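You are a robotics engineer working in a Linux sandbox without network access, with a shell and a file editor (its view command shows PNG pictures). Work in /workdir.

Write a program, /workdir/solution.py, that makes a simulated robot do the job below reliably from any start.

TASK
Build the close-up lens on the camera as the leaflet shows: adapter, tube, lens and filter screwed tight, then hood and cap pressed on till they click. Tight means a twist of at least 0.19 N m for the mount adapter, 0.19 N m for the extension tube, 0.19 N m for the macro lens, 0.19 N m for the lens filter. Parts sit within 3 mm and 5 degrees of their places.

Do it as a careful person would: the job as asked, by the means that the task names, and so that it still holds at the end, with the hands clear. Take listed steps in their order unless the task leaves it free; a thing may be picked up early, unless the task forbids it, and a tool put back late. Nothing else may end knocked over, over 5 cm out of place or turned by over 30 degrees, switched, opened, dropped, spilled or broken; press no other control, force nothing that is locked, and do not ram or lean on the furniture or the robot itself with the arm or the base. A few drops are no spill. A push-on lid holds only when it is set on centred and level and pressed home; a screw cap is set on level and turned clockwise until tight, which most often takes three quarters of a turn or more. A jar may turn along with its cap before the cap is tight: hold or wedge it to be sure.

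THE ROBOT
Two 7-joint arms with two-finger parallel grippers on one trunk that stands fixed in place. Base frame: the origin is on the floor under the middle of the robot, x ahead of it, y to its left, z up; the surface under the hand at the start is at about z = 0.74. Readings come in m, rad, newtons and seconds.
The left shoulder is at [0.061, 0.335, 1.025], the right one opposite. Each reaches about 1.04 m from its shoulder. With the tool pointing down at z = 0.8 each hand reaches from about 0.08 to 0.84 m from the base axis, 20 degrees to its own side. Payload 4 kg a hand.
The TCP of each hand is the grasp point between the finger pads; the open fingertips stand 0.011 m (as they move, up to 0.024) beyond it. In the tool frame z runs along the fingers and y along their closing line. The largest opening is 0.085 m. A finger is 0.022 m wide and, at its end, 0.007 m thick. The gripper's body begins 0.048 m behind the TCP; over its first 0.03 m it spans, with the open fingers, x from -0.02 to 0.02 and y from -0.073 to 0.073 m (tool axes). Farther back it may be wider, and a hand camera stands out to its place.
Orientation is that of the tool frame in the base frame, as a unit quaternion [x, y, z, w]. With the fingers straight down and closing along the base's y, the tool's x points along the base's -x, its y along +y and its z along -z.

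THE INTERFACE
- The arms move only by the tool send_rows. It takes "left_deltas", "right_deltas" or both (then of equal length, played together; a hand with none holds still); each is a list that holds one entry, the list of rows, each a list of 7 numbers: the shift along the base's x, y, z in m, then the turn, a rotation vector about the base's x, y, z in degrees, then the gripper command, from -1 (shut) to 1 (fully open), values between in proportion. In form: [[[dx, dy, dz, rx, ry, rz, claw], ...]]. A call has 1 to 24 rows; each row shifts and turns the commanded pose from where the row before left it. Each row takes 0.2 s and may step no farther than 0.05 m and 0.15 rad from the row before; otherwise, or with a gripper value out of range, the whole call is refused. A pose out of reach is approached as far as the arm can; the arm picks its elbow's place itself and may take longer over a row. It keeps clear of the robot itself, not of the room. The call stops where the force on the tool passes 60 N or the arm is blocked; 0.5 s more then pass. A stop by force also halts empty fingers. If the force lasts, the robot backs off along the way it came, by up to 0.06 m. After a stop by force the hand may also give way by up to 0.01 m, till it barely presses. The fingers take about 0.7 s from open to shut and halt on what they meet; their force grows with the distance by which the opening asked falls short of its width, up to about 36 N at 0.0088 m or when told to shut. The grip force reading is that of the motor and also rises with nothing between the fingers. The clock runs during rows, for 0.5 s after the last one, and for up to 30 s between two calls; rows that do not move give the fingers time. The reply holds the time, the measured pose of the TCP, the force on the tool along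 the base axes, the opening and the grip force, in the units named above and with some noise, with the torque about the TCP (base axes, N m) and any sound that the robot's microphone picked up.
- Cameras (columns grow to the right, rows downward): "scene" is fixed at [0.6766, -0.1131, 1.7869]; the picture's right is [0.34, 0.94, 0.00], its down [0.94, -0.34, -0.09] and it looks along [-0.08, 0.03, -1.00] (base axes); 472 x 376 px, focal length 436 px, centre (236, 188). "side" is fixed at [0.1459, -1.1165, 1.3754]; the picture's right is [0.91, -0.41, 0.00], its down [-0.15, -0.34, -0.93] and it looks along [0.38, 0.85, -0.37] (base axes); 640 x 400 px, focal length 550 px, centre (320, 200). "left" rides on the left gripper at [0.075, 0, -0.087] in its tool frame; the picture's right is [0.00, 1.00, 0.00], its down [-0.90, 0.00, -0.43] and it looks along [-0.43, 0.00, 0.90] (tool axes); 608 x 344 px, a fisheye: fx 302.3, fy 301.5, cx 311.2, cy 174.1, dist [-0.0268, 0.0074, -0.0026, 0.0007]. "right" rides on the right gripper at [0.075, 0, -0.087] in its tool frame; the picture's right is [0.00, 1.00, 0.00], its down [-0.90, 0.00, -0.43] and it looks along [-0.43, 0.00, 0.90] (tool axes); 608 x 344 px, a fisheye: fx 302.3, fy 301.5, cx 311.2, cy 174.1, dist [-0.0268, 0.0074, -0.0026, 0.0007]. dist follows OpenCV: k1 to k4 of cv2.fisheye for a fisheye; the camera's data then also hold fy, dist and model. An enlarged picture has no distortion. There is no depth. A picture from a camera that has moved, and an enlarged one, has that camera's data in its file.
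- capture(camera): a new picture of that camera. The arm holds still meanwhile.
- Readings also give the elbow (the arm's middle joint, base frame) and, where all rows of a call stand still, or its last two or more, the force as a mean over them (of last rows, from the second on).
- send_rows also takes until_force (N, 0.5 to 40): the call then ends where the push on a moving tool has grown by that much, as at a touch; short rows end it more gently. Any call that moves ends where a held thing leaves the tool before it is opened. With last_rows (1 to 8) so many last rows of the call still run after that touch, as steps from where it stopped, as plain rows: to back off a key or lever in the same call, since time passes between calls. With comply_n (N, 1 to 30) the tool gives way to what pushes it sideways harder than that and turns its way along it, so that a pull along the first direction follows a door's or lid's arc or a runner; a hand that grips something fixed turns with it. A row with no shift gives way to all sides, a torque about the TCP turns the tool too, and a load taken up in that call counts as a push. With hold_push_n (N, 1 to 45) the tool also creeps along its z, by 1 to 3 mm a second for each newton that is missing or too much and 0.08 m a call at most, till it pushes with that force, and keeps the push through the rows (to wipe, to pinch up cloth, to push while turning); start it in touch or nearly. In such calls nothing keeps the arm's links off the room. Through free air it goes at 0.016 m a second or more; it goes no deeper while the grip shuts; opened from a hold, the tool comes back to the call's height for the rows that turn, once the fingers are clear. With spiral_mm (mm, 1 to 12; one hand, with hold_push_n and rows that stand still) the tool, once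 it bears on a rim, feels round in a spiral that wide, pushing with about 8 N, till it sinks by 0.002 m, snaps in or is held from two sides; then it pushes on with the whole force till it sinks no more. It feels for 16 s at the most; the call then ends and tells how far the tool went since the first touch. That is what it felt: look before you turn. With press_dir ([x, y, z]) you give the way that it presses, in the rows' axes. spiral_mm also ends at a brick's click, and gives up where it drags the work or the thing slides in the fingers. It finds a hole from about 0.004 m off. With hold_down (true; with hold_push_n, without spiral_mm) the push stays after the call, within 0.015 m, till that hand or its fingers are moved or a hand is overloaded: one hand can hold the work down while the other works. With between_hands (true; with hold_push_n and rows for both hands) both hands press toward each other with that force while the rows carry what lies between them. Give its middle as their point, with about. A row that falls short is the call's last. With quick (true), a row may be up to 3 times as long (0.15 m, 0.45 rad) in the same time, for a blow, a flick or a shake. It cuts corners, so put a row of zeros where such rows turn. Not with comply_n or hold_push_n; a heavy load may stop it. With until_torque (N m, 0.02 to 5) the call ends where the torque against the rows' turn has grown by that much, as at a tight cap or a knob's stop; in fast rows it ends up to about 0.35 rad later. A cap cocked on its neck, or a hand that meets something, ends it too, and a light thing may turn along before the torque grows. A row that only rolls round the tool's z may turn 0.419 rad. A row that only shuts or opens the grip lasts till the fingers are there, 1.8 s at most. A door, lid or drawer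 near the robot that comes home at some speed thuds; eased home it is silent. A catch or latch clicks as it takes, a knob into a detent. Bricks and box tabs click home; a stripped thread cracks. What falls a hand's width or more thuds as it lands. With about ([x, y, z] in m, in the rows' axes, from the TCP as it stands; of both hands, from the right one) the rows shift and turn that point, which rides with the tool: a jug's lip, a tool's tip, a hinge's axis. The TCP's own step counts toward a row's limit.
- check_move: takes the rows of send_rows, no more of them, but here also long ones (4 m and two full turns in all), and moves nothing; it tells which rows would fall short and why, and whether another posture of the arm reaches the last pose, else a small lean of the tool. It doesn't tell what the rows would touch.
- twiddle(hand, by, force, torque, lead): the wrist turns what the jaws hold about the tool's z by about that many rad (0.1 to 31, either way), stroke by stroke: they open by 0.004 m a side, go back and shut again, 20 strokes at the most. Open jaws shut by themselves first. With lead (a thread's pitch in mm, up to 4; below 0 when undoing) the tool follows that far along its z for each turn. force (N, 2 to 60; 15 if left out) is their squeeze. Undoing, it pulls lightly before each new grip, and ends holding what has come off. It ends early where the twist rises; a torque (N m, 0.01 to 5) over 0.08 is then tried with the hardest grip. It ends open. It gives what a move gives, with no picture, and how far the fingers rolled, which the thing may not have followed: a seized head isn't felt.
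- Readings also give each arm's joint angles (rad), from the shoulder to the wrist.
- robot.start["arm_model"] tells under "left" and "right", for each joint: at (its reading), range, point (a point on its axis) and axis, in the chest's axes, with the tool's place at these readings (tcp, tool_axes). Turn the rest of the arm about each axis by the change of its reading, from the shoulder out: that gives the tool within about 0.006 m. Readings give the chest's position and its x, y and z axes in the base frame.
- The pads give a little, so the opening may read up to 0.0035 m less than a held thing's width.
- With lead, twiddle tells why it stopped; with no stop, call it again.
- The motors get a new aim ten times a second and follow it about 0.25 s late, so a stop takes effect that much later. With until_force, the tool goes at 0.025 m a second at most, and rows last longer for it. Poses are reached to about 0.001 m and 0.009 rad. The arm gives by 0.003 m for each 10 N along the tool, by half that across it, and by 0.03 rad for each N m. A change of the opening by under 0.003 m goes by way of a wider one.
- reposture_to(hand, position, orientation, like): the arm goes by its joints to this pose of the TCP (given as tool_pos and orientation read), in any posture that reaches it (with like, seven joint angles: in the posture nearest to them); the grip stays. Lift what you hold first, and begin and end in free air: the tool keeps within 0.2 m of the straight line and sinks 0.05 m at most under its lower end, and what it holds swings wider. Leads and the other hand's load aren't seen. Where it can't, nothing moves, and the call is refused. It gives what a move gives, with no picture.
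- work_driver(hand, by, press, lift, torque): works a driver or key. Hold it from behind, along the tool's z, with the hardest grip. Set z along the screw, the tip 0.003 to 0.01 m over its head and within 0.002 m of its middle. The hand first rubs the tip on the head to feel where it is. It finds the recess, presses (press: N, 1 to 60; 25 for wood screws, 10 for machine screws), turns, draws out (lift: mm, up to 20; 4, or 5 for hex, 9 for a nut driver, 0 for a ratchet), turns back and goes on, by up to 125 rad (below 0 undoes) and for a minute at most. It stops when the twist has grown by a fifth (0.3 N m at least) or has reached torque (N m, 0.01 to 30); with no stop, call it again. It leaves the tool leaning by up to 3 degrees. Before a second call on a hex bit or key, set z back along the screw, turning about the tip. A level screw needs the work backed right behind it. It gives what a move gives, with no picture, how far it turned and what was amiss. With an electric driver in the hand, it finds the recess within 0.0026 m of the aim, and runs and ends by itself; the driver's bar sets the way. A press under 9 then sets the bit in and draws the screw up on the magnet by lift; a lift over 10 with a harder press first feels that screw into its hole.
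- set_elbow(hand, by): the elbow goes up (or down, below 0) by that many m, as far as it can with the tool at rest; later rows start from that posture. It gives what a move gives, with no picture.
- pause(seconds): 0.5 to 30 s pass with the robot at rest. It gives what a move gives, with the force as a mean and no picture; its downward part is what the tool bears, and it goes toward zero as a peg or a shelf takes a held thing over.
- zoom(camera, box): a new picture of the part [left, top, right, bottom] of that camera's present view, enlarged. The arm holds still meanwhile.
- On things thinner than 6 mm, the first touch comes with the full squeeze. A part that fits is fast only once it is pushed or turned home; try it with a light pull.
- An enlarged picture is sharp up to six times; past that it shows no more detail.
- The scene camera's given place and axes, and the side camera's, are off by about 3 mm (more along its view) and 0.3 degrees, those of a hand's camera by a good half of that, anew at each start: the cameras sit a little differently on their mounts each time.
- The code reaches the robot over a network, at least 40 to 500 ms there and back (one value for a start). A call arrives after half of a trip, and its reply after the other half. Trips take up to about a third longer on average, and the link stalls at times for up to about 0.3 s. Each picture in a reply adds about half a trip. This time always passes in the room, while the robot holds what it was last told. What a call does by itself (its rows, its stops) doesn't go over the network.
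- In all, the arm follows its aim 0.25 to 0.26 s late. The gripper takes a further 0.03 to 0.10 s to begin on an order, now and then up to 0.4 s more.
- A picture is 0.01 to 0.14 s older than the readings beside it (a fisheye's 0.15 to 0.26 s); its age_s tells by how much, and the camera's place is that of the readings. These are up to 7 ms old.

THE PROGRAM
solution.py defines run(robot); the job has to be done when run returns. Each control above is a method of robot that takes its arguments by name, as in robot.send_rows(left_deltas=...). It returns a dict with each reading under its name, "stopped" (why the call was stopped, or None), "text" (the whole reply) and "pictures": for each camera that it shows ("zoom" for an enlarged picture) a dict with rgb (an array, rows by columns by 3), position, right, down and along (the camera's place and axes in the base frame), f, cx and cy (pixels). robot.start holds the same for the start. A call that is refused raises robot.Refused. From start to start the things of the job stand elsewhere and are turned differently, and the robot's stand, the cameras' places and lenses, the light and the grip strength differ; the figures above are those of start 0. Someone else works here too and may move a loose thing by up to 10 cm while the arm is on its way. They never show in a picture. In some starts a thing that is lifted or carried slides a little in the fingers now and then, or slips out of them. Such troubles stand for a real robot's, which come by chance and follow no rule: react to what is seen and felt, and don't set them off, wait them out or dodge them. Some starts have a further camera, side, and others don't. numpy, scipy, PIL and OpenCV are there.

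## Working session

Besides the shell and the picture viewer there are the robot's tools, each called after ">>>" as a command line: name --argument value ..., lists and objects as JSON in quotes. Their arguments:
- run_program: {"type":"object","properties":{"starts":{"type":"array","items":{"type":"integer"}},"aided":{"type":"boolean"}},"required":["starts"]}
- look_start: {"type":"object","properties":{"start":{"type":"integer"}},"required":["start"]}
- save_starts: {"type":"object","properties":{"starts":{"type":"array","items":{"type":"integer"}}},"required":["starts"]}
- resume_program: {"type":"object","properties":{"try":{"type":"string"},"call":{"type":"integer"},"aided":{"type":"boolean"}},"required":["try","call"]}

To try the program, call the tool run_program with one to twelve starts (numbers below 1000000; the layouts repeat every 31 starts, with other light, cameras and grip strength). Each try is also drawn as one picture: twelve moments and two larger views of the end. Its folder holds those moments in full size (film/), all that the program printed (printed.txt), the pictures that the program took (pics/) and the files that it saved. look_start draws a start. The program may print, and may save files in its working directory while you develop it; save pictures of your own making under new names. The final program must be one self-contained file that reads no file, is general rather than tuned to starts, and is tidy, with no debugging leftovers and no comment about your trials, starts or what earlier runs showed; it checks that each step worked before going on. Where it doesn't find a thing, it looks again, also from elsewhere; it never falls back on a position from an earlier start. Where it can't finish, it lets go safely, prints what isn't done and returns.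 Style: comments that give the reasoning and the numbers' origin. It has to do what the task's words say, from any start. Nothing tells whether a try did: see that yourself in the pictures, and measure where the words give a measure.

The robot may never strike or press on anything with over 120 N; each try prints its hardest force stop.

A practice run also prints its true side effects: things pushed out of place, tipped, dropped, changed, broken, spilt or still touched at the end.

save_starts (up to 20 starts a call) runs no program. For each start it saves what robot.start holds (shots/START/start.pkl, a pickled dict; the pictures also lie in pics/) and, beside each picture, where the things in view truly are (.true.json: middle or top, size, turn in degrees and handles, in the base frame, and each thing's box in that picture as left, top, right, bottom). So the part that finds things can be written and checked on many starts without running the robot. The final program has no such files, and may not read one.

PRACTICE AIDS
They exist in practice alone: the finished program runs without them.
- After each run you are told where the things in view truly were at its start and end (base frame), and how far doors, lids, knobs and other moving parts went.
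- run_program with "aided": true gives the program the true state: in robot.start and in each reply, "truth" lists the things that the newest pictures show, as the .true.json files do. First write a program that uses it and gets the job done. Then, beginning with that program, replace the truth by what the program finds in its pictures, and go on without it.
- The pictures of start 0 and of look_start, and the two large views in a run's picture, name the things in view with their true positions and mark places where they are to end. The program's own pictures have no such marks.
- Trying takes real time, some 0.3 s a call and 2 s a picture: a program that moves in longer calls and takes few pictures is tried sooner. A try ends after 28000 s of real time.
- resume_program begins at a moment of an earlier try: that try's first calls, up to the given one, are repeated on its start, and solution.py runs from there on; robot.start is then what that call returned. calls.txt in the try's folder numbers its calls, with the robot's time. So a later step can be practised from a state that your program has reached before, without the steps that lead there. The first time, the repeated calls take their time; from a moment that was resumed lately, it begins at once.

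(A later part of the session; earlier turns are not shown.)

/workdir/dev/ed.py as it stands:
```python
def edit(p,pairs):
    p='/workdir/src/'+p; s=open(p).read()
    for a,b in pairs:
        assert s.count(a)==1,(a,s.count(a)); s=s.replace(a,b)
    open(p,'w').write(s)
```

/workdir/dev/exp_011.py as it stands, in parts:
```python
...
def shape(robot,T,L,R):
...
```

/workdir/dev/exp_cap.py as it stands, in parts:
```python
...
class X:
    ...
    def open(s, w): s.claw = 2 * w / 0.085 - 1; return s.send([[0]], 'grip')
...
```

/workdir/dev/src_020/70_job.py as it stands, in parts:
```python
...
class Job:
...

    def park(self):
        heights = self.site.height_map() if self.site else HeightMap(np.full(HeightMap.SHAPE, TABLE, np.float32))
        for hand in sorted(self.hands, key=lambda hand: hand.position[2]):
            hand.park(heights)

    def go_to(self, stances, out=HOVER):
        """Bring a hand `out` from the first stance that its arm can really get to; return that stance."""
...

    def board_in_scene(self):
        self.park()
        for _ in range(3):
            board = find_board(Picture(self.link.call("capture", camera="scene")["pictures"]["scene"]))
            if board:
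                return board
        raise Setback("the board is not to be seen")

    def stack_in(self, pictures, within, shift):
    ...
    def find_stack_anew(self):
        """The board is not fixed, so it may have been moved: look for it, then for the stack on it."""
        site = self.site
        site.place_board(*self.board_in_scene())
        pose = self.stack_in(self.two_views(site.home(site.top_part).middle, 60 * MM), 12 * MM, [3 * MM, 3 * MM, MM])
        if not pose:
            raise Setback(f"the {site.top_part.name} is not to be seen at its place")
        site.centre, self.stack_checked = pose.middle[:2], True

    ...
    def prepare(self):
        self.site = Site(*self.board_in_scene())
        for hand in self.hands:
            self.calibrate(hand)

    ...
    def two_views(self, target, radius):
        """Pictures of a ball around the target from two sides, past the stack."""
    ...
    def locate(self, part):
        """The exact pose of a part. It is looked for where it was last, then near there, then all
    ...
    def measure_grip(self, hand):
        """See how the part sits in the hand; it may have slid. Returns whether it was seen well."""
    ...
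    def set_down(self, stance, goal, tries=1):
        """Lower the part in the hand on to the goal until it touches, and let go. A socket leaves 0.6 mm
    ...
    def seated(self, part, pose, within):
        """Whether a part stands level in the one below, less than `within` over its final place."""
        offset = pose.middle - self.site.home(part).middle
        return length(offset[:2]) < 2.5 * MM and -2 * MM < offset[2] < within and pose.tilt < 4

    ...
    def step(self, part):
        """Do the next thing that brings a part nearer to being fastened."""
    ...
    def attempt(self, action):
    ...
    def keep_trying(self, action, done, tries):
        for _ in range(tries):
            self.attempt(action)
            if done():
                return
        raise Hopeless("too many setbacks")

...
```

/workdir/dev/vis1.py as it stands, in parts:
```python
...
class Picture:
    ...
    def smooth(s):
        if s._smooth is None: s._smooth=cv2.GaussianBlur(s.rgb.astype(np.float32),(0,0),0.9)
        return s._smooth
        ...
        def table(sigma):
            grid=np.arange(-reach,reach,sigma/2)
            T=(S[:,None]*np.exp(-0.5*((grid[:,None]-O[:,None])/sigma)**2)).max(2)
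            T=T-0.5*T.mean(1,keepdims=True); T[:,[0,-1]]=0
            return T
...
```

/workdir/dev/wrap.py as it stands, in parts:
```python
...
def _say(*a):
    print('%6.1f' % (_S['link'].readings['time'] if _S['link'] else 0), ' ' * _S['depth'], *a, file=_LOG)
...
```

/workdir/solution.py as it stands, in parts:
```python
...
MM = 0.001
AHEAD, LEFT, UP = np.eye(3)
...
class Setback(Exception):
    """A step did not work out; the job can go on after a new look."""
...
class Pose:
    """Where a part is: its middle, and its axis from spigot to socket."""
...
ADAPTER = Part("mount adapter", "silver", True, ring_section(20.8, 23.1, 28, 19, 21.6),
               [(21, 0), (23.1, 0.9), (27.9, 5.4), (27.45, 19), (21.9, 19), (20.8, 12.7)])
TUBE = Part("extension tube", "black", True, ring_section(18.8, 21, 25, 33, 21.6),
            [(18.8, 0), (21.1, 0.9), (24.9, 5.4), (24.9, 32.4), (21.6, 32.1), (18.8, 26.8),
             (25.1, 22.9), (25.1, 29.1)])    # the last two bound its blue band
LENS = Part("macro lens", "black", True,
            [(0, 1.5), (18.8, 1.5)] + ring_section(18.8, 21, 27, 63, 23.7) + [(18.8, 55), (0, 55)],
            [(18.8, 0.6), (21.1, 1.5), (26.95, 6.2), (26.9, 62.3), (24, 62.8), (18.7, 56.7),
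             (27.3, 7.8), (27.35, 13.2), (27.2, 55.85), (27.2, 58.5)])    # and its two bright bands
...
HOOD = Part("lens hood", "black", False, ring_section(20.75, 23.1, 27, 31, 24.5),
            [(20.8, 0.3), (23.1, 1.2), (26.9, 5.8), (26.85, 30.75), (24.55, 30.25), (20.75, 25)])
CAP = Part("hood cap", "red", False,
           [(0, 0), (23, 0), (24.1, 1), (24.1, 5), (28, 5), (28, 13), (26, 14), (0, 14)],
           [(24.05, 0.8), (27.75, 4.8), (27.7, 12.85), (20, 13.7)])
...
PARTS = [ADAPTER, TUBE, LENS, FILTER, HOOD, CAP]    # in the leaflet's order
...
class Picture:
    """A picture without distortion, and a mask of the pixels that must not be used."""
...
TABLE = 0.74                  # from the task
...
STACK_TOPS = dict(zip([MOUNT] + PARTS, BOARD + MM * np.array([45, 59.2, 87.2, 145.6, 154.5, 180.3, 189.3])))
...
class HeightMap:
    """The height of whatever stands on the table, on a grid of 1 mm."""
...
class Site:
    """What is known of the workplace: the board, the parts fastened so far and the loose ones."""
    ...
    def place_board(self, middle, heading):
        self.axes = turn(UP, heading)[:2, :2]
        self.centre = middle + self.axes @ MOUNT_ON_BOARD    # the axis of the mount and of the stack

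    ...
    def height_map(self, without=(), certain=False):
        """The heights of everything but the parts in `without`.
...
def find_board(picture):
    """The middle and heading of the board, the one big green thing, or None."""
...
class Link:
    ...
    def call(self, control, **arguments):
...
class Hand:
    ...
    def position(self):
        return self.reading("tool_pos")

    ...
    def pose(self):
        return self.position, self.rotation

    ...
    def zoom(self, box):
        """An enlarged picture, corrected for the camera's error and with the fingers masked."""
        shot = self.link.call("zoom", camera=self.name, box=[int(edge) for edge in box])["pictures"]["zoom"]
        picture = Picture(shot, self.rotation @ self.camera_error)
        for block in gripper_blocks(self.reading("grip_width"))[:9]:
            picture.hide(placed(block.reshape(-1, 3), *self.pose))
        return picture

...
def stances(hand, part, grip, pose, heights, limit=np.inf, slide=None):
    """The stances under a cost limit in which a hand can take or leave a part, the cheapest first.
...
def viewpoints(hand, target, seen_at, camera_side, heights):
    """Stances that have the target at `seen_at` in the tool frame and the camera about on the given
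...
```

```bash
cd /workdir && python3 - <<'E'
import sys; sys.path.insert(0,'dev')
from ed import edit
edit('70_job.py',[
('''    def park(self):
        heights = self.site.height_map() if self.site else HeightMap(np.full(HeightMap.SHAPE, TABLE, np.float32))
        for hand in sorted(self.hands, key=lambda hand: hand.position[2]):
            hand.park(heights)
''','''    def heights(self):
        """The height map of all that is known; until the board is found, that is the bare table."""
        return self.site.height_map() if self.site else HeightMap(np.full(HeightMap.SHAPE, TABLE, np.float32))

    def park(self):
        heights = self.heights()
        for hand in sorted(self.hands, key=lambda hand: hand.position[2]):
            hand.park(heights)
'''),
('''        heights = self.site.height_map()
        for stance in stances[:4]''','''        heights = self.heights()
        for stance in stances[:4]'''),
('''    def board_in_scene(self):
        self.park()
        for _ in range(3):
            board = find_board(Picture(self.link.call("capture", camera="scene")["pictures"]["scene"]))
            if board:
                return board
        raise Setback("the board is not to be seen")
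''','''    def overviews(self):
        """Pictures of the table before the robot: by the scene camera, then by each free hand from high up."""
        self.park()
        for _ in range(2):
            yield Picture(self.link.call("capture", camera="scene")["pictures"]["scene"])
        for hand in (hand for hand in self.hands if not hand.part):
            self.go_to(viewpoints(hand, np.array([0.6, 0, TABLE]), np.array([-0.04, 0, 0.5]), -AHEAD, self.heights()))
            yield hand.zoom([91, 0, 531, 230])    # the strip over the fingers, a metre wide from there

    def look_for_board(self):
        for board in map(find_board, self.overviews()):
            if board:
                return board
        raise Setback("the board is not to be seen")
'''),
('site.place_board(*self.board_in_scene())','site.place_board(*self.look_for_board())'),
('self.site = Site(*self.board_in_scene())','self.site = Site(*self.look_for_board())'),
])
E
sed -i 's/self\.site\.height_map()/self.heights()/g; s/return self.heights() if self.site/return self.site.height_map() if self.site/' src/70_job.py; grep -n "height_map\|self.heights()" src/70_job.py
cat dev/wrap.py > dev/wrap_paths.py; cat >> dev/wrap_paths.py <<'E'

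# harness: exercise rarely used paths by giving the program wrong beliefs
_n = int(_os.getcwd().split('start')[-1])
def _holder(job): return next((h for h in job.hands if h.part), None)
def _do(job, part):
    job.site.due = part
    job.keep_trying(lambda: job.step(part), lambda: part in job.site.built, 16); _say('BUILT', part)
def _blind():
    fb = find_board
    def f(p):
        b = fb(p); _say('board', p.smooth.shape, b, _S['truth'].get('lens parts board', {}).get('centre'))
        return None if p.smooth.shape[:2] == (376, 472) or p.eye[2] > 1.6 else b
    globals()['find_board'] = f
def _boards(job):
    for p in job.overviews(): _say('board', p.smooth.shape, p.eye, find_board(p), _S['truth'].get('lens parts board', {}).get('centre'))
def _moved(job):
    _blind(); job.prepare()
    for part, off in ((ADAPTER, [0.02, -0.03]), (TUBE, [-0.03, 0.02]), (LENS, [0.004, 0.005])):
        job.site.due = part; job.step(part); job.site.centre = job.site.centre + off; _say('SHIFTED'); _do(job, part)
def _jam(job):
    job.prepare(); sc = Job.screw; seen = set()
    def f(self, stance, part, pose):
        if part not in seen: seen.add(part); pose = Pose(pose.middle + 3 * MM * UP)
        return sc(self, stance, part, pose)
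    Job.screw = f
    _do(job, ADAPTER); _do(job, TUBE)
def _room(job):
    job.prepare(); job.site.due = ADAPTER; job.locate(ADAPTER)
    pk = pickups; c = []
    def f(*a):
        c.append(1); return [] if len(c) == 1 else pk(*a)
    globals()['pickups'] = f
    _do(job, ADAPTER)
    h = job.hands[0]; job.two_views(np.array([0.55, 0.2, 0.76]), 0.05); w = h.way_to; h.way_to = lambda *a: None; h.park(job.heights()); del h.way_to; _say('REPOSTURED', h.position)
    _do(job, TUBE)
def _inway(job):
    job.prepare(); _do(job, ADAPTER)
    for part, nxt in ((HOOD, TUBE), (CAP, LENS)):
        job.site.due = part; job.step(part); h = _holder(job); job.measure_grip(h)
        goal = Pose([*job.site.centre + [0.003, 0.002], STACK_TOPS[job.site.top_part] + part.height / 2])
        job.set_down(job.go_to(stances(h, part, h.grip, goal, job.heights())), goal); _say('PLACED ON STACK', part)
        _do(job, nxt)
def _reseat(job):
    job.prepare()
    for part in PARTS[:4]: _do(job, part)
    for part in PARTS[4:]:
        job.site.due = part
        while part not in job.site.loose or not job.seated(part, job.site.loose[part], 0.005): job.attempt(lambda: job.step(part))
        job.badly_set = True; _say('FORCED RESEAT', job.link.latched); _do(job, part)
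def _harness(job):
    {0: _moved, 1: _jam, 7: _room, 10: _inway, 12: _reseat, 14: _reseat}.get(_n, _boards)(job)
_build = _harness
E
python3 build.py wrap_paths && python3 -c "import ast;ast.parse(open('solution.py').read())"; python3 show_truth.py 2>/dev/null | grep -i board | cut -c1-120 | head -40
```

```text
29:        return self.site.height_map() if self.site else HeightMap(np.full(HeightMap.SHAPE, TABLE, np.float32))
32:        heights = self.heights()
38:        heights = self.heights()
59:            self.go_to(viewpoints(hand, np.array([0.6, 0, TABLE]), np.array([-0.04, 0, 0.5]), -AHEAD, self.heights()))
88:        rows, values, heights = [], [], self.heights()
119:        middle, heights, pictures = self.site.from_board([0, 0]), self.heights(), []
141:        heights, hand = self.heights(), self.nearer(target)
159:        ground = self.site.height_map(without=PARTS, certain=True)
214:        ways = pickups(site, self.hands, part, pose, site.height_map([part]), free_spot(site, self.bad_spots),
265:        plan = deliveries(self.site, hand, part, hand.grip, spot, self.heights())
281:        hand, heights, top = ways[0].hand, self.heights(), self.site.top_part
356:            leaving.park(self.heights())
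    board [0.65, -0.07, 0.761] -90.0  0.74
    board [0.65, -0.12, 0.761] -90.0  0.74
    board [0.6, 0.08, 0.761] -90.0  0.74
    board [0.7, -0.12, 0.761] -90.0  0.74
    board [0.65, 0.13, 0.761] -90.0  0.74
    board [0.6, -0.02, 0.761] -90.0  0.74
    board [0.6, -0.07, 0.761] -90.0  0.74
    board [0.65, 0.03, 0.761] -90.0  0.74
    board [0.6, 0.08, 0.761] -90.0  0.74
    board [0.6, -0.12, 0.761] -90.0  0.74
    board [0.65, -0.07, 0.761] -90.0  0.74
    board [0.6, -0.02, 0.761] -90.0  0.74
    board [0.6, 0.08, 0.761] -90.0  0.74
    board [0.6, -0.02, 0.761] -90.0  0.74
    board [0.6, 0.08, 0.761] -90.0  0.74
    board [0.65, 0.08, 0.761] -90.0  0.74
    board [0.65, -0.02, 0.761] -90.0  0.74
    board [0.65, -0.02, 0.761] -90.0  0.74
    board [0.65, -0.07, 0.761] -90.0  0.74
    board [0.6, 0.08, 0.761] -90.0  0.74
    board [0.6, 0.08, 0.761] -90.0  0.74
    board [0.6, 0.08, 0.761] -90.0  0.74
    board [0.6, -0.12, 0.761] -90.0  0.74
    board [0.6, 0.03, 0.761] -90.0  0.74
    board [0.65, -0.02, 0.761] -90.0  0.74
    board [0.65, -0.02, 0.761] -90.0  0.74
    board [0.65, 0.13, 0.761] -90.0  0.74
    board [0.65, 0.03, 0.761] -90.0  0.74
    board [0.7, -0.12, 0.761] -90.0  0.74
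    board [0.65, 0.03, 0.761] -90.0  0.74
    board [0.6, 0.08, 0.761] -90.0  0.74
    board [0.65, -0.07, 0.761] -90.0  0.74
    board [0.65, -0.12, 0.761] -90.0  0.74
    board [0.6, -0.12, 0.761] -90.0  0.74
```

>>> run_program --starts '[0,1,7,10,12,14,3,4,9,26,2]' --aided true

```text
start 0: the program ran to its end; ended at 669 s after 239 calls; force stops 0; side effects: none; picture: runs/021_start0/film.png
truly, at the start (base frame, m): mount adapter middle [0.541, -0.14, 0.76], turned 50.0 degrees; extension tube middle [0.654, 0.175, 0.767], turned 81.0 degrees; macro lens middle [0.669, -0.253, 0.782], turned -80.0 degrees; lens filter middle [0.573, 0.04, 0.757], turned 89.0 degrees; lens hood middle [0.758, -0.077, 0.766], turned 85.0 degrees; hood cap middle [0.75, -0.16, 0.758], turned 86.0 degrees; studio camera middle [0.659, -0.058, 0.775], turned -90.0 degrees; lens parts board middle [0.65, -0.07, 0.761], turned -90.0 degrees
truly, at the end (base frame, m): mount adapter middle [0.646, -0.069, 0.801], turned -100.0 degrees; extension tube middle [0.646, -0.069, 0.822], turned 111.0 degrees; macro lens middle [0.628, -0.301, 0.782], turned -80.0 degrees; lens filter middle [0.573, 0.04, 0.757], turned 89.0 degrees; lens hood middle [0.758, -0.077, 0.766], turned 85.0 degrees; hood cap middle [0.75, -0.16, 0.758], turned 86.0 degrees; yellow t-shirt middle [0.635, 0.51, 0.774]
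Stopped: the macro lens is no longer where it was. Not done: macro lens, lens filter, lens hood, hood cap

start 1: the program ran to its end; ended at 3303 s after 1378 calls; force stops 0; side effects: none; picture: runs/021_start1/film.png
truly, at the start (base frame, m): mount adapter middle [0.751, -0.221, 0.76], turned -90.0 degrees; extension tube middle [0.636, -0.256, 0.767], turned 137.0 degrees; macro lens middle [0.76, -0.075, 0.782], turned -151.0 degrees; lens filter middle [0.55, -0.045, 0.757], turned 23.0 degrees; lens hood middle [0.633, 0.109, 0.766], turned -172.0 degrees; hood cap middle [0.563, -0.424, 0.757], turned 154.0 degrees; yellow t-shirt middle [0.635, 0.46, 0.774]; studio camera middle [0.659, -0.108, 0.775], turned -90.0 degrees; lens parts board middle [0.65, -0.12, 0.761], turned -90.0 degrees
truly, at the end (base frame, m): mount adapter middle [0.645, -0.12, 0.803], turned 15.0 degrees; extension tube middle [0.636, -0.256, 0.767], turned 137.0 degrees; macro lens middle [0.76, -0.075, 0.782], turned -151.0 degrees; lens filter middle [0.55, -0.045, 0.757], turned 23.0 degrees; lens hood middle [0.633, 0.109, 0.766], turned -172.0 degrees; hood cap middle [0.563, -0.426, 0.756], turned 153.0 degrees; yellow t-shirt middle [0.635, 0.46, 0.774]
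Setback: the mount adapter jammed in its thread and was undone
Setback: the right hand met something
Setback: the right hand met something
Setback: the right hand met something
Setback: the right hand met something
Setback: the right hand met something
Setback: the right hand met something
Setback: the right hand met something
Setback: the right hand met something
Setback: the right hand met something
Setback: the right hand met something
Setback: the right hand met something
Setback: the right hand met something
Setback: the right hand met something
Stopped: too many setbacks. Not done: mount adapter, extension tube, macro lens, lens filter, lens hood, hood cap

start 7: the program ran to its end; ended at 643 s after 231 calls; force stops 0; side effects: none; picture: runs/021_start7/film.png
truly, at the start (base frame, m): mount adapter middle [0.635, -0.075, 0.76], turned 137.0 degrees; extension tube middle [0.514, 0.173, 0.763], turned 19.0 degrees; macro lens middle [0.543, -0.039, 0.782], turned 89.0 degrees; lens filter middle [0.78, 0.033, 0.754], turned -116.0 degrees; lens hood middle [0.551, 0.057, 0.766], turned 100.0 degrees; hood cap middle [0.721, -0.142, 0.758], turned -86.0 degrees; studio camera middle [0.659, 0.042, 0.775], turned -90.0 degrees; lens parts board middle [0.65, 0.03, 0.761], turned -90.0 degrees
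truly, at the end (base frame, m): mount adapter middle [0.646, 0.031, 0.801], turned -173.0 degrees; extension tube middle [0.646, 0.031, 0.822], turned -144.0 degrees; macro lens middle [0.412, 0.0, 0.771], turned -41.0 degrees; lens filter middle [0.781, 0.033, 0.754], turned -117.0 degrees; lens hood middle [0.551, 0.057, 0.766], turned 100.0 degrees; hood cap middle [0.721, -0.142, 0.758], turned -86.0 degrees; red t-shirt middle [0.644, -0.539, 0.774]; yellow t-shirt middle [0.635, 0.61, 0.774]

start 10: the program ran to its end; ended at 969 s after 352 calls; force stops 0; side effects: none; picture: runs/021_start10/film.png
truly, at the start (base frame, m): mount adapter middle [0.5, -0.232, 0.749], turned 91.0 degrees; extension tube middle [0.76, -0.172, 0.767], turned 47.0 degrees; macro lens middle [0.549, -0.051, 0.782], turned 111.0 degrees; lens filter middle [0.526, 0.204, 0.756], turned 106.0 degrees; lens hood middle [0.752, 0.131, 0.766], turned 25.0 degrees; hood cap middle [0.537, -0.149, 0.758], turned -34.0 degrees; studio camera middle [0.659, -0.058, 0.775], turned -90.0 degrees; lens parts board middle [0.65, -0.07, 0.761], turned -90.0 degrees
truly, at the end (base frame, m): mount adapter middle [0.645, -0.07, 0.801], turned 91.0 degrees; extension tube middle [0.645, -0.07, 0.822], turned 34.0 degrees; macro lens middle [0.645, -0.07, 0.865], turned 4.0 degrees; lens filter middle [0.523, 0.204, 0.755], turned 107.0 degrees; lens hood middle [0.41, -0.002, 0.755], turned -134.0 degrees; hood cap middle [0.455, -0.164, 0.747], turned 164.0 degrees; yellow t-shirt middle [0.635, 0.51, 0.774]

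start 12: the program ran to its end; ended at 1221 s after 425 calls; force stops 0; side effects: none; picture: runs/021_start12/film.png
truly, at the start (base frame, m): mount adapter middle [0.467, -0.047, 0.756], turned 155.0 degrees; extension tube middle [0.743, 0.327, 0.759], turned -55.0 degrees; macro lens middle [0.453, -0.148, 0.776], turned -94.0 degrees; lens filter middle [0.589, 0.268, 0.757], turned 135.0 degrees; lens hood middle [0.707, 0.191, 0.766], turned 15.0 degrees; hood cap middle [0.637, -0.055, 0.758], turned 136.0 degrees; studio camera middle [0.609, 0.092, 0.775], turned -90.0 degrees; lens parts board middle [0.6, 0.08, 0.761], turned -90.0 degrees; red t-shirt middle [0.594, -0.489, 0.774]
truly, at the end (base frame, m): mount adapter middle [0.596, 0.08, 0.801], turned 155.0 degrees; extension tube middle [0.596, 0.08, 0.822], turned -55.0 degrees; macro lens middle [0.596, 0.08, 0.865], turned -67.0 degrees; lens filter middle [0.596, 0.08, 0.899], turned 54.0 degrees; lens hood middle [0.596, 0.08, 0.916], turned -115.0 degrees; hood cap middle [0.595, 0.08, 0.935], turned -4.0 degrees; red t-shirt middle [0.594, -0.489, 0.774]; yellow t-shirt middle [0.585, 0.659, 0.774]

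start 14: the program ran to its end; ended at 1300 s after 455 calls; force stops 0; side effects: none; picture: runs/021_start14/film.png
truly, at the start (base frame, m): mount adapter middle [0.649, -0.106, 0.76], turned 36.0 degrees; extension tube middle [0.677, 0.342, 0.767], turned 46.0 degrees; macro lens middle [0.485, -0.128, 0.782], turned -92.0 degrees; lens filter middle [0.546, 0.422, 0.746], turned 179.0 degrees; lens hood middle [0.492, 0.152, 0.766], turned 21.0 degrees; hood cap middle [0.498, -0.004, 0.758], turned 4.0 degrees; studio camera middle [0.609, 0.092, 0.775], turned -90.0 degrees; lens parts board middle [0.6, 0.08, 0.761], turned -90.0 degrees; close-up lens leaflet middle [0.868, -0.026, 0.873], turned -93.0 degrees; red t-shirt middle [0.594, -0.49, 0.774]
truly, at the end (base frame, m): mount adapter middle [0.596, 0.08, 0.801], turned -92.0 degrees; extension tube middle [0.596, 0.08, 0.822], turned -33.0 degrees; macro lens middle [0.596, 0.08, 0.865], turned -152.0 degrees; lens filter middle [0.596, 0.08, 0.899], turned 140.0 degrees; lens hood middle [0.596, 0.08, 0.916], turned -39.0 degrees; hood cap middle [0.596, 0.08, 0.934], turned -116.0 degrees; red t-shirt middle [0.594, -0.49, 0.774]; yellow t-shirt middle [0.585, 0.659, 0.774]
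Setback: the mount adapter is no longer where it was

start 3: the program ran to its end; ended at 27 s after 16 calls; force stops 0; side effects: none; picture: runs/021_start3/film.png
truly, at the start (base frame, m): mount adapter middle [0.72, -0.228, 0.76], turned 134.0 degrees; extension tube middle [0.57, 0.149, 0.764], turned 56.0 degrees; macro lens middle [0.846, -0.062, 0.774], turned 14.0 degrees; lens filter middle [0.52, -0.035, 0.746], turned -58.0 degrees; lens hood middle [0.698, 0.028, 0.766], turned 173.0 degrees; hood cap middle [0.721, -0.357, 0.758], turned -68.0 degrees; studio camera middle [0.709, -0.108, 0.775], turned -90.0 degrees; lens parts board middle [0.7, -0.12, 0.761], turned -90.0 degrees
truly, at the end (base frame, m): mount adapter middle [0.72, -0.228, 0.76], turned 134.0 degrees; extension tube middle [0.57, 0.149, 0.764], turned 56.0 degrees; macro lens middle [0.846, -0.062, 0.774], turned 14.0 degrees; lens filter middle [0.52, -0.035, 0.746], turned -58.0 degrees; lens hood middle [0.698, 0.028, 0.766], turned 173.0 degrees; hood cap middle [0.721, -0.357, 0.758], turned -68.0 degrees

start 4: the program ran to its end; ended at 27 s after 16 calls; force stops 0; side effects: none; picture: runs/021_start4/film.png
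truly, at the start (base frame, m): mount adapter middle [0.692, -0.163, 0.76], turned 43.0 degrees; extension tube middle [0.744, 0.302, 0.767], turned -116.0 degrees; macro lens middle [0.58, -0.159, 0.782], turned -103.0 degrees; lens filter middle [0.573, 0.01, 0.757], turned 32.0 degrees; lens hood middle [0.564, 0.129, 0.766], turned -63.0 degrees; hood cap middle [0.683, 0.02, 0.758], turned 132.0 degrees; studio camera middle [0.659, 0.142, 0.775], turned -90.0 degrees; lens parts board middle [0.65, 0.13, 0.761], turned -90.0 degrees; red t-shirt middle [0.644, -0.44, 0.774]
truly, at the end (base frame, m): mount adapter middle [0.692, -0.163, 0.76], turned 43.0 degrees; extension tube middle [0.744, 0.302, 0.767], turned -116.0 degrees; macro lens middle [0.58, -0.159, 0.782], turned -103.0 degrees; lens filter middle [0.573, 0.01, 0.757], turned 32.0 degrees; lens hood middle [0.564, 0.129, 0.766], turned -63.0 degrees; hood cap middle [0.683, 0.02, 0.758], turned 132.0 degrees; red t-shirt middle [0.644, -0.44, 0.774]

start 9: the program ran to its end; ended at 23 s after 16 calls; force stops 0; side effects: none; picture: runs/021_start9/film.png
truly, at the start (base frame, m): mount adapter middle [0.484, -0.16, 0.76], turned -104.0 degrees; extension tube middle [0.518, 0.194, 0.763], turned -130.0 degrees; macro lens middle [0.775, -0.172, 0.776], turned 96.0 degrees; lens filter middle [0.646, -0.002, 0.757], turned -179.0 degrees; lens hood middle [0.647, 0.13, 0.766], turned -12.0 degrees; hood cap middle [0.732, -0.327, 0.754], turned 99.0 degrees; studio camera middle [0.609, -0.108, 0.775], turned -90.0 degrees; lens parts board middle [0.6, -0.12, 0.761], turned -90.0 degrees
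truly, at the end (base frame, m): mount adapter middle [0.484, -0.16, 0.76], turned -104.0 degrees; extension tube middle [0.518, 0.194, 0.763], turned -130.0 degrees; macro lens middle [0.775, -0.172, 0.776], turned 96.0 degrees; lens filter middle [0.646, -0.002, 0.757], turned -179.0 degrees; lens hood middle [0.647, 0.13, 0.766], turned -12.0 degrees; hood cap middle [0.732, -0.327, 0.754], turned 99.0 degrees; yellow t-shirt middle [0.585, 0.459, 0.774]

start 26: the program ran to its end; ended at 24 s after 16 calls; force stops 0; side effects: none; picture: runs/021_start26/film.png
truly, at the start (base frame, m): mount adapter middle [0.524, -0.125, 0.758], turned -81.0 degrees; extension tube middle [0.782, 0.338, 0.763], turned 31.0 degrees; macro lens middle [0.803, -0.107, 0.767], turned -116.0 degrees; lens filter middle [0.511, 0.279, 0.752], turned -149.0 degrees; lens hood middle [0.55, 0.162, 0.766], turned 51.0 degrees; hood cap middle [0.638, -0.041, 0.758], turned 49.0 degrees; studio camera middle [0.659, 0.142, 0.775], turned -90.0 degrees; lens parts board middle [0.65, 0.13, 0.761], turned -90.0 degrees
truly, at the end (base frame, m): mount adapter middle [0.524, -0.125, 0.758], turned -81.0 degrees; extension tube middle [0.782, 0.338, 0.763], turned 31.0 degrees; macro lens middle [0.803, -0.107, 0.767], turned -116.0 degrees; lens filter middle [0.511, 0.279, 0.752], turned -149.0 degrees; lens hood middle [0.55, 0.162, 0.766], turned 51.0 degrees; hood cap middle [0.638, -0.041, 0.758], turned 49.0 degrees; red t-shirt middle [0.644, -0.439, 0.774]

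start 2: the program ran to its end; ended at 25 s after 16 calls; force stops 0; side effects: none; picture: runs/021_start2/film.png
truly, at the start (base frame, m): mount adapter middle [0.451, 0.087, 0.749], turned 122.0 degrees; extension tube middle [0.715, -0.004, 0.767], turned -126.0 degrees; macro lens middle [0.559, -0.059, 0.782], turned -50.0 degrees; lens filter middle [0.728, 0.28, 0.755], turned -89.0 degrees; lens hood middle [0.732, 0.084, 0.763], turned -93.0 degrees; hood cap middle [0.715, -0.102, 0.758], turned 100.0 degrees; studio camera middle [0.609, 0.092, 0.775], turned -90.0 degrees; lens parts board middle [0.6, 0.08, 0.761], turned -90.0 degrees
truly, at the end (base frame, m): mount adapter middle [0.451, 0.087, 0.749], turned 122.0 degrees; extension tube middle [0.715, -0.004, 0.767], turned -126.0 degrees; macro lens middle [0.559, -0.059, 0.782], turned -50.0 degrees; lens filter middle [0.728, 0.28, 0.755], turned -89.0 degrees; lens hood middle [0.732, 0.084, 0.763], turned -93.0 degrees; hood cap middle [0.715, -0.102, 0.758], turned 100.0 degrees; red t-shirt middle [0.594, -0.489, 0.774]; yellow t-shirt middle [0.585, 0.659, 0.774]
```

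```bash
cd /workdir; grep -h " board (" runs/021_*/log.txt | cut -c1-200; echo; awk '/> screw/{f=1} f' runs/021_start1/log.txt | grep -v go_to | cut -c1-230 | head -75
```

```text
   7.8  board (376, 472, 3) (array([ 0.649, -0.079]), -0.1215972900390625) [0.65, -0.07, 0.761]
   7.8  board (376, 472, 3) (array([ 0.649, -0.079]), -0.15824127197265625) [0.65, -0.07, 0.761]
  12.7  board (608, 608, 3) (array([ 0.648, -0.071]), 0.07275930047035217) [0.65, -0.07, 0.761]
 181.6     board (376, 472, 3) (array([ 0.649, -0.08 ]), -0.10866546630859375) [0.65, -0.07, 0.761]
 181.6     board (376, 472, 3) (array([ 0.649, -0.079]), -0.158203125) [0.65, -0.07, 0.761]
 186.6     board (608, 608, 3) (array([ 0.648, -0.071]), 0.10030990093946457) [0.65, -0.07, 0.761]
 432.9     board (376, 472, 3) (array([ 0.649, -0.079]), -0.1164398193359375) [0.65, -0.07, 0.761]
 432.9     board (376, 472, 3) (array([ 0.649, -0.079]), -0.1257171630859375) [0.65, -0.07, 0.761]
 437.9     board (608, 608, 3) (array([ 0.648, -0.07 ]), 0.06829383224248886) [0.65, -0.07, 0.761]
   7.8  board (376, 472, 3) [ 0.346 -0.081  1.736] (array([0.604, 0.083]), -0.29245758056640625) [0.6, 0.08, 0.761]
   7.8  board (376, 472, 3) [ 0.346 -0.081  1.736] (array([0.604, 0.083]), -0.17774200439453125) [0.6, 0.08, 0.761]
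  12.5  board (608, 608, 3) [0.367 0.054 1.289] (array([0.598, 0.079]), -0.08798980712890625) [0.6, 0.08, 0.761]
  20.8  board (608, 608, 3) [ 0.366 -0.054  1.288] (array([0.597, 0.078]), -0.19766998291015625) [0.6, 0.08, 0.761]
   7.6  board (376, 472, 3) [0.416 0.248 1.752] (array([0.653, 0.13 ]), 0.45943203568458557) [0.65, 0.13, 0.761]
   7.6  board (376, 472, 3) [0.416 0.248 1.752] (array([0.656, 0.13 ]), -0.05816650390625) [0.65, 0.13, 0.761]
  12.2  board (608, 608, 3) [0.371 0.054 1.29 ] (array([0.657, 0.131]), 0.19017255306243896) [0.65, 0.13, 0.761]
  20.2  board (608, 608, 3) [ 0.371 -0.053  1.288] (array([0.655, 0.134]), 0.04260176047682762) [0.65, 0.13, 0.761]
   8.1  board (376, 472, 3) [ 0.498 -0.228  1.748] (array([ 0.704, -0.117]), 0.2625267803668976) [0.7, -0.12, 0.761]
   8.1  board (376, 472, 3) [ 0.498 -0.228  1.748] (array([ 0.698, -0.117]), 0.06551888585090637) [0.7, -0.12, 0.761]
  13.2  board (608, 608, 3) [0.371 0.053 1.29 ] (array([ 0.705, -0.117]), 0.13395707309246063) [0.7, -0.12, 0.761]
  22.1  board (608, 608, 3) [ 0.369 -0.05   1.289] (array([ 0.703, -0.123]), 0.07765762507915497) [0.7, -0.12, 0.761]
   8.1  board (376, 472, 3) [ 0.509 -0.042  1.735] (array([0.653, 0.125]), 0.11476681381464005) [0.65, 0.13, 0.761]
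   8.1  board (376, 472, 3) [ 0.509 -0.042  1.735] (array([0.654, 0.125]), 0.11981968581676483) [0.65, 0.13, 0.761]
  13.3  board (608, 608, 3) [0.368 0.054 1.29 ] (array([0.655, 0.131]), -0.03992462158203125) [0.65, 0.13, 0.761]
  21.8  board (608, 608, 3) [ 0.368 -0.052  1.288] (array([0.654, 0.132]), -0.2333221435546875) [0.65, 0.13, 0.761]
   7.1  board (376, 472, 3) [ 0.358 -0.319  1.773] (array([ 0.611, -0.111]), -0.05886077880859375) [0.6, -0.12, 0.761]
   7.1  board (376, 472, 3) [ 0.358 -0.319  1.773] (array([ 0.611, -0.112]), -0.06884765625) [0.6, -0.12, 0.761]
  11.3  board (608, 608, 3) [0.368 0.051 1.289] (array([ 0.6  , -0.122]), -0.211669921875) [0.6, -0.12, 0.761]
  18.8  board (608, 608, 3) [ 0.369 -0.055  1.287] (array([ 0.599, -0.118]), -0.12722015380859375) [0.6, -0.12, 0.761]

 210.9   > screw  St(right c0.2 p[ 645 -119  822] tilt0 roll160 o70) adapter (644.9 -119.7 806.6 tilt 0.0 az 0)
 244.3      . r twiddle {'by': 7, 'force': 15, 'torque': 0.25, 'lead': 1.0} [ 645.2 -120.3  820.4] t0.1 F [ 0.3 -0.2 -0.1] M [-0.01 -0.05  0.  ] w69.7 j [ 1.  -0.1  1.1 -0.4] d   fingers rolled=6.999
 245.8      . r 3 {'until_force': 5} [ 645.7 -119.2  821.8] t0.2 F [-0.1  0.3 -0.4] M [-0.04  0.    0.  ] w69.7 j [ 1.  -0.1  1.1 -0.4] d [ 0.6 -0.   1. ] 
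 279.0      . r twiddle {'by': 7, 'force': 15, 'torque': 0.25, 'lead': 1.0} [ 645.6 -119.9  821.1] t0.5 F [ 0.6 -0.2  0.4] M [ 0.01 -0.02  0.  ] w69.7 j [ 1.   0.1  1.1 -1. ] d   fingers rolled=6.999
 280.4      . r 3 {'until_force': 5} [ 643.7 -118.5  819.1] t0.3 F [ 0.  -0.5 -0.7] M [ 0.04  0.03 -0.02] w69.7 j [ 0.9  0.1  1.1 -1. ] d [-1.4  0.7 -0.6] 
 309.4      . r twiddle {'by': 7, 'force': 15, 'torque': 0.25, 'lead': 1.0} [ 646.2 -120.2  818.6] t0.3 F [0.  0.8 0.7] M [ 0.01  0.04 -0.01] w70.0 j [ 1.   0.3  1.1 -1.5] d  the twist at the wrist rose to the torque asked for fin
 310.9      . r 3 {'until_force': 5} [ 644.1 -119.8  818.7] t0.3 F [0.1 0.3 0.1] M [ 0.01 -0.01  0.  ] w70.0 j [ 1.   0.3  1.1 -1.5] d [-1.  -0.6 -0.3] 
 381.0      . r twiddle {'by': -19.552999999999997, 'force': 15, 'lead': -1.0} [ 644.5 -120.3  821.6] t0.2 F [0.1 0.1 0.3] M [0.01 0.   0.  ] w69.3 j [ 1.1 -0.7  1.2  2.9] d   fingers rolled=-14.329
 381.0   ! screw Setback('the mount adapter jammed in its thread and was undone')
 382.6     . r 1  [ 644.5 -120.3  821.6] t0.2 F [ 0.  -1.1  0.3] M [ 0.04 -0.03  0.02] w70.5 j [ 1.1 -0.7  1.2  2.9] d [0. 0. 0.] 
 382.6  ! fasten Setback('the mount adapter jammed in its thread and was undone')
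 382.6  > recover 
 385.1     . r 5 {'until_force': 10} [ 644.3 -120.5  852.7] t0.2 F [ 0.3  0.2 -0.4] M [0.01 0.   0.  ] w70.5 j [ 1.  -0.8  1.3  2.9] d [-0.2 -0.2  1.1] 
 385.1  > locate  adapter
 385.1   > inspect  adapter (644.9 -119.7 803.6 tilt 0.3 az 99)
 391.7       . r 24  [ 644.4 -120.1  896.6] t0.1 F [ 0.1 -0.6  0.3] M [ 0.07  0.02 -0.01] w85.5 j [ 0.9 -0.1  1.3  0.1] d [-0.3 -0.1  0.6] 
 396.4       . r 19  [ 645.1 -120.4  928.6] t0.2 F [0.5 0.2 0.5] M [-0.04  0.02  0.02] w85.5 j [ 0.9  0.4  1.4 -1.9] d [ 0.2 -0.7  0.4] 
 403.1       . r 24  [ 645.6 -121.7  928.5] t0.3 F [-0.4 -0.1 -0.5] M [-0.01 -0.03 -0.03] w85.5 j [ 0.9 -0.3  1.4  0.8] d [ 0.6 -2.   0.4] 
 404.5       . r 3  [ 645.1 -120.8  928.6] t0.3 F [-0.2  0.6 -0.5] M [ 0.01 -0.02  0.01] w85.5 j [ 0.9 -0.3  1.4  0.9] d [-0.  -0.6  0.4] 
 404.5    = search  [adapter] [pic32, pic33] [ 0.598 -0.167] [ 0.692 -0.073] 0.00035 -> {adapter:((645.0 -119.6 802.7 tilt 0.0 az 46) 0.8641)}  3s
 404.5          adapter (645.0 -119.6 802.7 tilt 0.0 az 46) 0.86 TRUE [ 646 -120  803] tilt 0
 404.5    = settle  adapter [(644.9 -119.7 803.6 tilt 0.3 az 99)] [pic32, pic33] 0.00035 -> ((645.0 -119.6 802.7 tilt 0.0 az 23) 0.8641) TRUE [ 646 -120  803] tilt 0 
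 404.5    = best_of [((645.0 -119.6 802.7 tilt 0.0 az 46), np.float64(0.864070586051177)), ((645.0 -119.6 802.7 tilt 0.0 az 23), np.float64(0.8641217699056604))] -> ((645.0 -119.6 802.7 tilt 0.0 az 23) 0.8641)  
 404.5    = fit adapter (645.0 -119.6 802.7 tilt 0.0 az 23) [pic32, pic33] 0.0015 3 -> ((645.0 -119.6 802.7 tilt 0.1 az 16) 0.836) TRUE [ 646 -120  803] tilt 0 
 404.5   = inspect -> (645.0 -119.6 802.7 tilt 0.1 az 16) TRUE [ 646 -120  803] tilt 0 5s
 404.5  = locate -> (645.0 -119.6 802.7 tilt 0.1 az 16) TRUE [ 646 -120  803] tilt 0 5s
 404.5  > pick_up  adapter (645.0 -119.6 802.7 tilt 0.1 az 16)
 404.5   = pickups  [left, right] adapter (645.0 -119.6 802.7 tilt 0.1 az 16)  [0.409 0.   ] [] -> [16: St(right c1.1 p[ 645 -120  820] tilt0 roll180 o74)] TRUE [ 646 -120  803] tilt 0 
 414.3      . r 11  [ 644.6 -118.9  885.4] t0.4 F [0.4 0.3 0.6] M [0.02 0.01 0.  ] w74.4 j [ 0.9 -0.1  1.3 -0. ] d [-0.4  0.7  0.3] 
 414.3   > approach  St(right c1.1 p[ 645 -120  820] tilt0 roll180 o74) adapter (645.0 -119.6 802.7 tilt 0.1 az 16)
 414.3    = fit adapter (645.0 -119.6 802.7 tilt 0.1 az 16) [pic34] [0.002, 0.002, 0.0003] 1 -> ((645.2 -119.5 803.2 tilt 0.4 az -171) 0.8947) TRUE [ 646 -120  803] tilt 0 
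 418.8      . r 9 {'until_force': 5} [ 643.9 -119.   821.8] t0.3 F [ 1.  -0.4  0.5] M [ 0.    0.03 -0.03] w74.4 j [ 0.9 -0.   1.1 -0. ] d [-1.3  0.5  1.2] 
 418.8    = fit adapter (645.2 -119.5 803.2 tilt 0.4 az -171) [pic35] [0.002, 0.002, 0.0003] 1 -> ((644.9 -119.3 802.9 tilt 0.5 az -176) 0.7927) TRUE [ 646 -120  803] tilt 0 
 420.9      . r 3 {'until_force': 5} [ 645.2 -120.3  821.2] t0.4 F [-0.6  0.1 -0.3] M [0.05 0.   0.02] w74.4 j [ 0.9 -0.1  1.1 -0. ] d [ 0.3 -1.   1. ] 
 420.9   = approach -> (644.9 -119.3 802.9 tilt 0.5 az -176) TRUE [ 646 -120  803] tilt 0 
 422.7     . r 1  [ 645.2 -120.3  821.4] t0.4 F [-0.4 -0.8  0.7] M [0.03 0.03 0.  ] w55.4 j [ 0.9 -0.1  1.1 -0. ] d [ 0.2 -0.7  0.9] 
 424.1     . r 4 {'until_force': 5} [ 644.9 -120.1  821.2] t0.3 F [1.2 1.2 0. ] M [-0.04  0.05  0.  ] w55.4 j [ 0.9 -0.1  1.1 -0. ] d [ -0.2  -0.3 -19.5] stopped in row 2 (right hand): the force on the tool changed by as much as 
 425.4     . r 1  [ 644.1 -119.3  821.7] t0.3 F [-0.6 -0.3  0.1] M [-0.02  0.01  0.  ] w74.1 j [ 0.9 -0.1  1.1 -0. ] d [-0.8  0.8  0.5] 
 425.4  ! pick_up Bump('the right hand met something')
 425.4  > recover 
 427.9     . r 6 {'until_force': 10} [ 643.5 -119.2  852.3] t0.3 F [-0.1 -0.6 -0.7] M [-0.02 -0.01  0.  ] w74.1 j [ 0.9 -0.1  1.2 -0. ] d [-0.6  0.1  0.6] 
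 427.9  > survey 
 432.7      . r 16  [ 347.9 -450.  1079.8] t0.4 F [-0.4  0.  -0.2] M [0.03 0.01 0.  ] w74.1 j [ 0.  -0.1  1.4  2. ] d [-2.1 -0.  -0.2] 
 437.3      . l 17  [ 553.6  -42.3 1052.8] t6.7 F [0.7 0.1 0. ] M [0.01 0.03 0.02] w84.9 j [ 0.7 -0.4  1.5  0.8] d [-0.6 -3.8  2.3] 
 441.0      . l 6  [ 591.6   78.7 1047.9] t0.4 F [-0.3  0.6 -0.1] M [0.02 0.02 0.02] w84.9 j [ 0.7 -0.4  1.6  1. ] d [-0.9  2.8 -3.1] 
 444.7      . l 6  [ 610.3  212.  1053.5] t0.3 F [ 0.1  0.7 -0.5] M [ 0.02 -0.02  0.02] w84.9 j [ 0.7 -0.4  1.6  1.2] d [ 0.7 -0.6  2.5] 
 449.7      . l 12  [ 351.4  453.4 1078.4] t0.0 F [0.9 0.  0.1] M [ 0.04  0.   -0.03] w84.9 j [ 0.  -0.3  1.4  2. ] d [ 1.4  3.4 -1.6] 
 453.8      . r 13  [ 602.1 -177.  1050.7] t0.3 F [-0.2 -0.7  0.1] M [ 0.03 -0.02 -0.01] w84.9 j [ 0.7 -0.4  1.6  1.2] d [ 3.6 -0.8 -0.3] 
 457.5      . r 6  [ 607.5 -299.5 1049.1] t0.2 F [-0.3  0.6 -0.7] M [0.   0.   0.01] w84.9 j [ 0.6 -0.4  1.5  1.4] d [-0.3  2.  -1.9] 
 461.3      . r 7  [ 604.3 -436.9 1048.2] t0.1 F [-0.2 -1.   0.3] M [0.02 0.   0.  ] w84.9 j [ 0.6 -0.3  1.5  1.6] d [-1.5  1.3 -2.8] 
 461.3   = search  [adapter..6] [pic36..12] [ 0.349 -0.539] [0.849 0.301] 0.0005 -> {cap:((562.4 -425.3 755.5 tilt 25.3 az -90) 0.6377), filter:((550.2 -45.3 758.3 tilt 2.7 az 105) 0.6904), tube:((635.2 -255.5 768.3 tilt 0.7 az -2
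 461.3         cap (562.4 -425.3 755.5 tilt 25.3 az -90) 0.64 TRUE [ 563 -425  756] tilt 26
 461.3         filter (550.2 -45.3 758.3 tilt 2.7 az 105) 0.69 TRUE [550 -45 757] tilt 0
 461.3         tube (635.2 -255.5 768.3 tilt 0.7 az -26) 0.69 TRUE [ 636 -256  767] tilt 0
 461.3         lens (757.8 -75.4 783.7 tilt 2.3 az -14) 0.65 TRUE [760 -75 782] tilt 0
 461.3         hood (633.5 108.3 765.6 tilt 0.1 az 145) 0.68 TRUE [633 109 766] tilt 0
 461.3         adapter (619.0 -136.0 818.8 tilt 87.8 az -1) 0.47 TRUE [ 645 -120  803] tilt 0
 461.3  > locate  adapter
 461.3   > inspect  adapter (619.0 -136.0 818.8 tilt 87.8 az -1)
 495.6       . r 10  [ 618.7 -138.4  947.4] t0.4 F [-0.1 -0.3  0.1] M [0.03 0.   0.03] w84.9 j [ 0.8 -0.6  1.4  2. ] d [-0.3 -2.4  4.1] 
 502.5       . r 24  [ 618.  -133.5  942.8] t0.3 F [ 0.5 -0.5  0.3] M [ 0.    0.   -0.04] w84.9 j [ 0.7  0.2  1.3 -0.8] d [-1.   2.5 -0.5] 
 503.8       . r 2  [ 618.4 -133.8  942.4] t0.4 F [-0.2  1.  -0.1] M [-0.04 -0.01  0.01] w84.9 j [ 0.7  0.2  1.3 -0.8] d [-0.3  1.6 -0.7] 
 503.8    = search  [adapter] [pic48, pic49] [ 0.572 -0.183] [ 0.666 -0.089] 0.00035 -> {adapter:((644.7 -119.7 802.7 tilt 0.3 az 56) 0.8768)}  2s
 503.8          adapter (644.7 -119.7 802.7 tilt 0.3 az 56) 0.88 TRUE [ 645 -120  803] tilt 0
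 503.8    = settle  adapter [(619.0 -136.0 818.8 tilt 87.8 az -1)] [pic48, pic49] 0.00035 -> ((615.8 -139.7 820.5 tilt 97.6 az -4) 0.1623) TRUE [ 645 -120  803] tilt 0 
 503.8    = best_of [((644.7 -119.7 802.7 tilt 0.3 az 56), np.float64(0.876846221853404)), ((615.8 -139.7 820.5 tilt 97.6 az -4), np.float64(0.16231192621267773))] -> ((644.7 -119.7 802.7 tilt 0.3 az 56) 0.8768)  
 503.8    = fit adapter (644.7 -119.7 802.7 tilt 0.3 az 56) [pic48, pic49] 0.0015 3 -> ((644.7 -119.7 802.8 tilt 0.3 az 84) 0.848) TRUE [ 645 -120  803] tilt 0 
 503.8   = inspect -> (644.7 -119.7 802.8 tilt 0.3 az 84) TRUE [ 645 -120  803] tilt 0 3s
 503.8  = locate -> (644.7 -119.7 802.8 tilt 0.3 az 84) TRUE [ 645 -120  803] tilt 0 3s
 503.8  > pick_up  adapter (644.7 -119.7 802.8 tilt 0.3 az 84)
 503.8   = pickups  [left, right] adapter (644.7 -119.7 802.8 tilt 0.3 az 84)  [0.409 0.   ] [1: St(right c1.1 p[ 645 -120  820] tilt0 roll180 o74)] -> [16: St(right c1.1 p[ 645 -120  820] tilt0 roll120 o74)] TRUE [ 645 -120  803]
 513.0      . r 18  [ 643.9 -120.6  884.8] t0.7 F [ 0.9 -0.7 -0.3] M [ 0.01  0.03 -0.03] w74.1 j [ 0.9 -0.3  1.3  0.9] d [-0.8 -1.  -0.4] 
 513.0   > approach  St(right c1.1 p[ 645 -120  820] tilt0 roll120 o74) adapter (644.7 -119.7 802.8 tilt 0.3 az 84)
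 513.0    = fit adapter (644.7 -119.7 802.8 tilt 0.3 az 84) [pic50] [0.002, 0.002, 0.0003] 1 -> ((644.6 -119.2 803.4 tilt 0.4 az -105) 0.9101) TRUE [ 645 -120  803] tilt 0 
 517.5      . r 9 {'until_force': 5} [ 644.5 -119.2  819.8] t0.4 F [-1.4 -0.5  0.6] M [ 0.01 -0.03  0.  ] w74.1 j [ 1.  -0.3  1.1  0.9] d [-0.2 -0.1 -0.9] 
```

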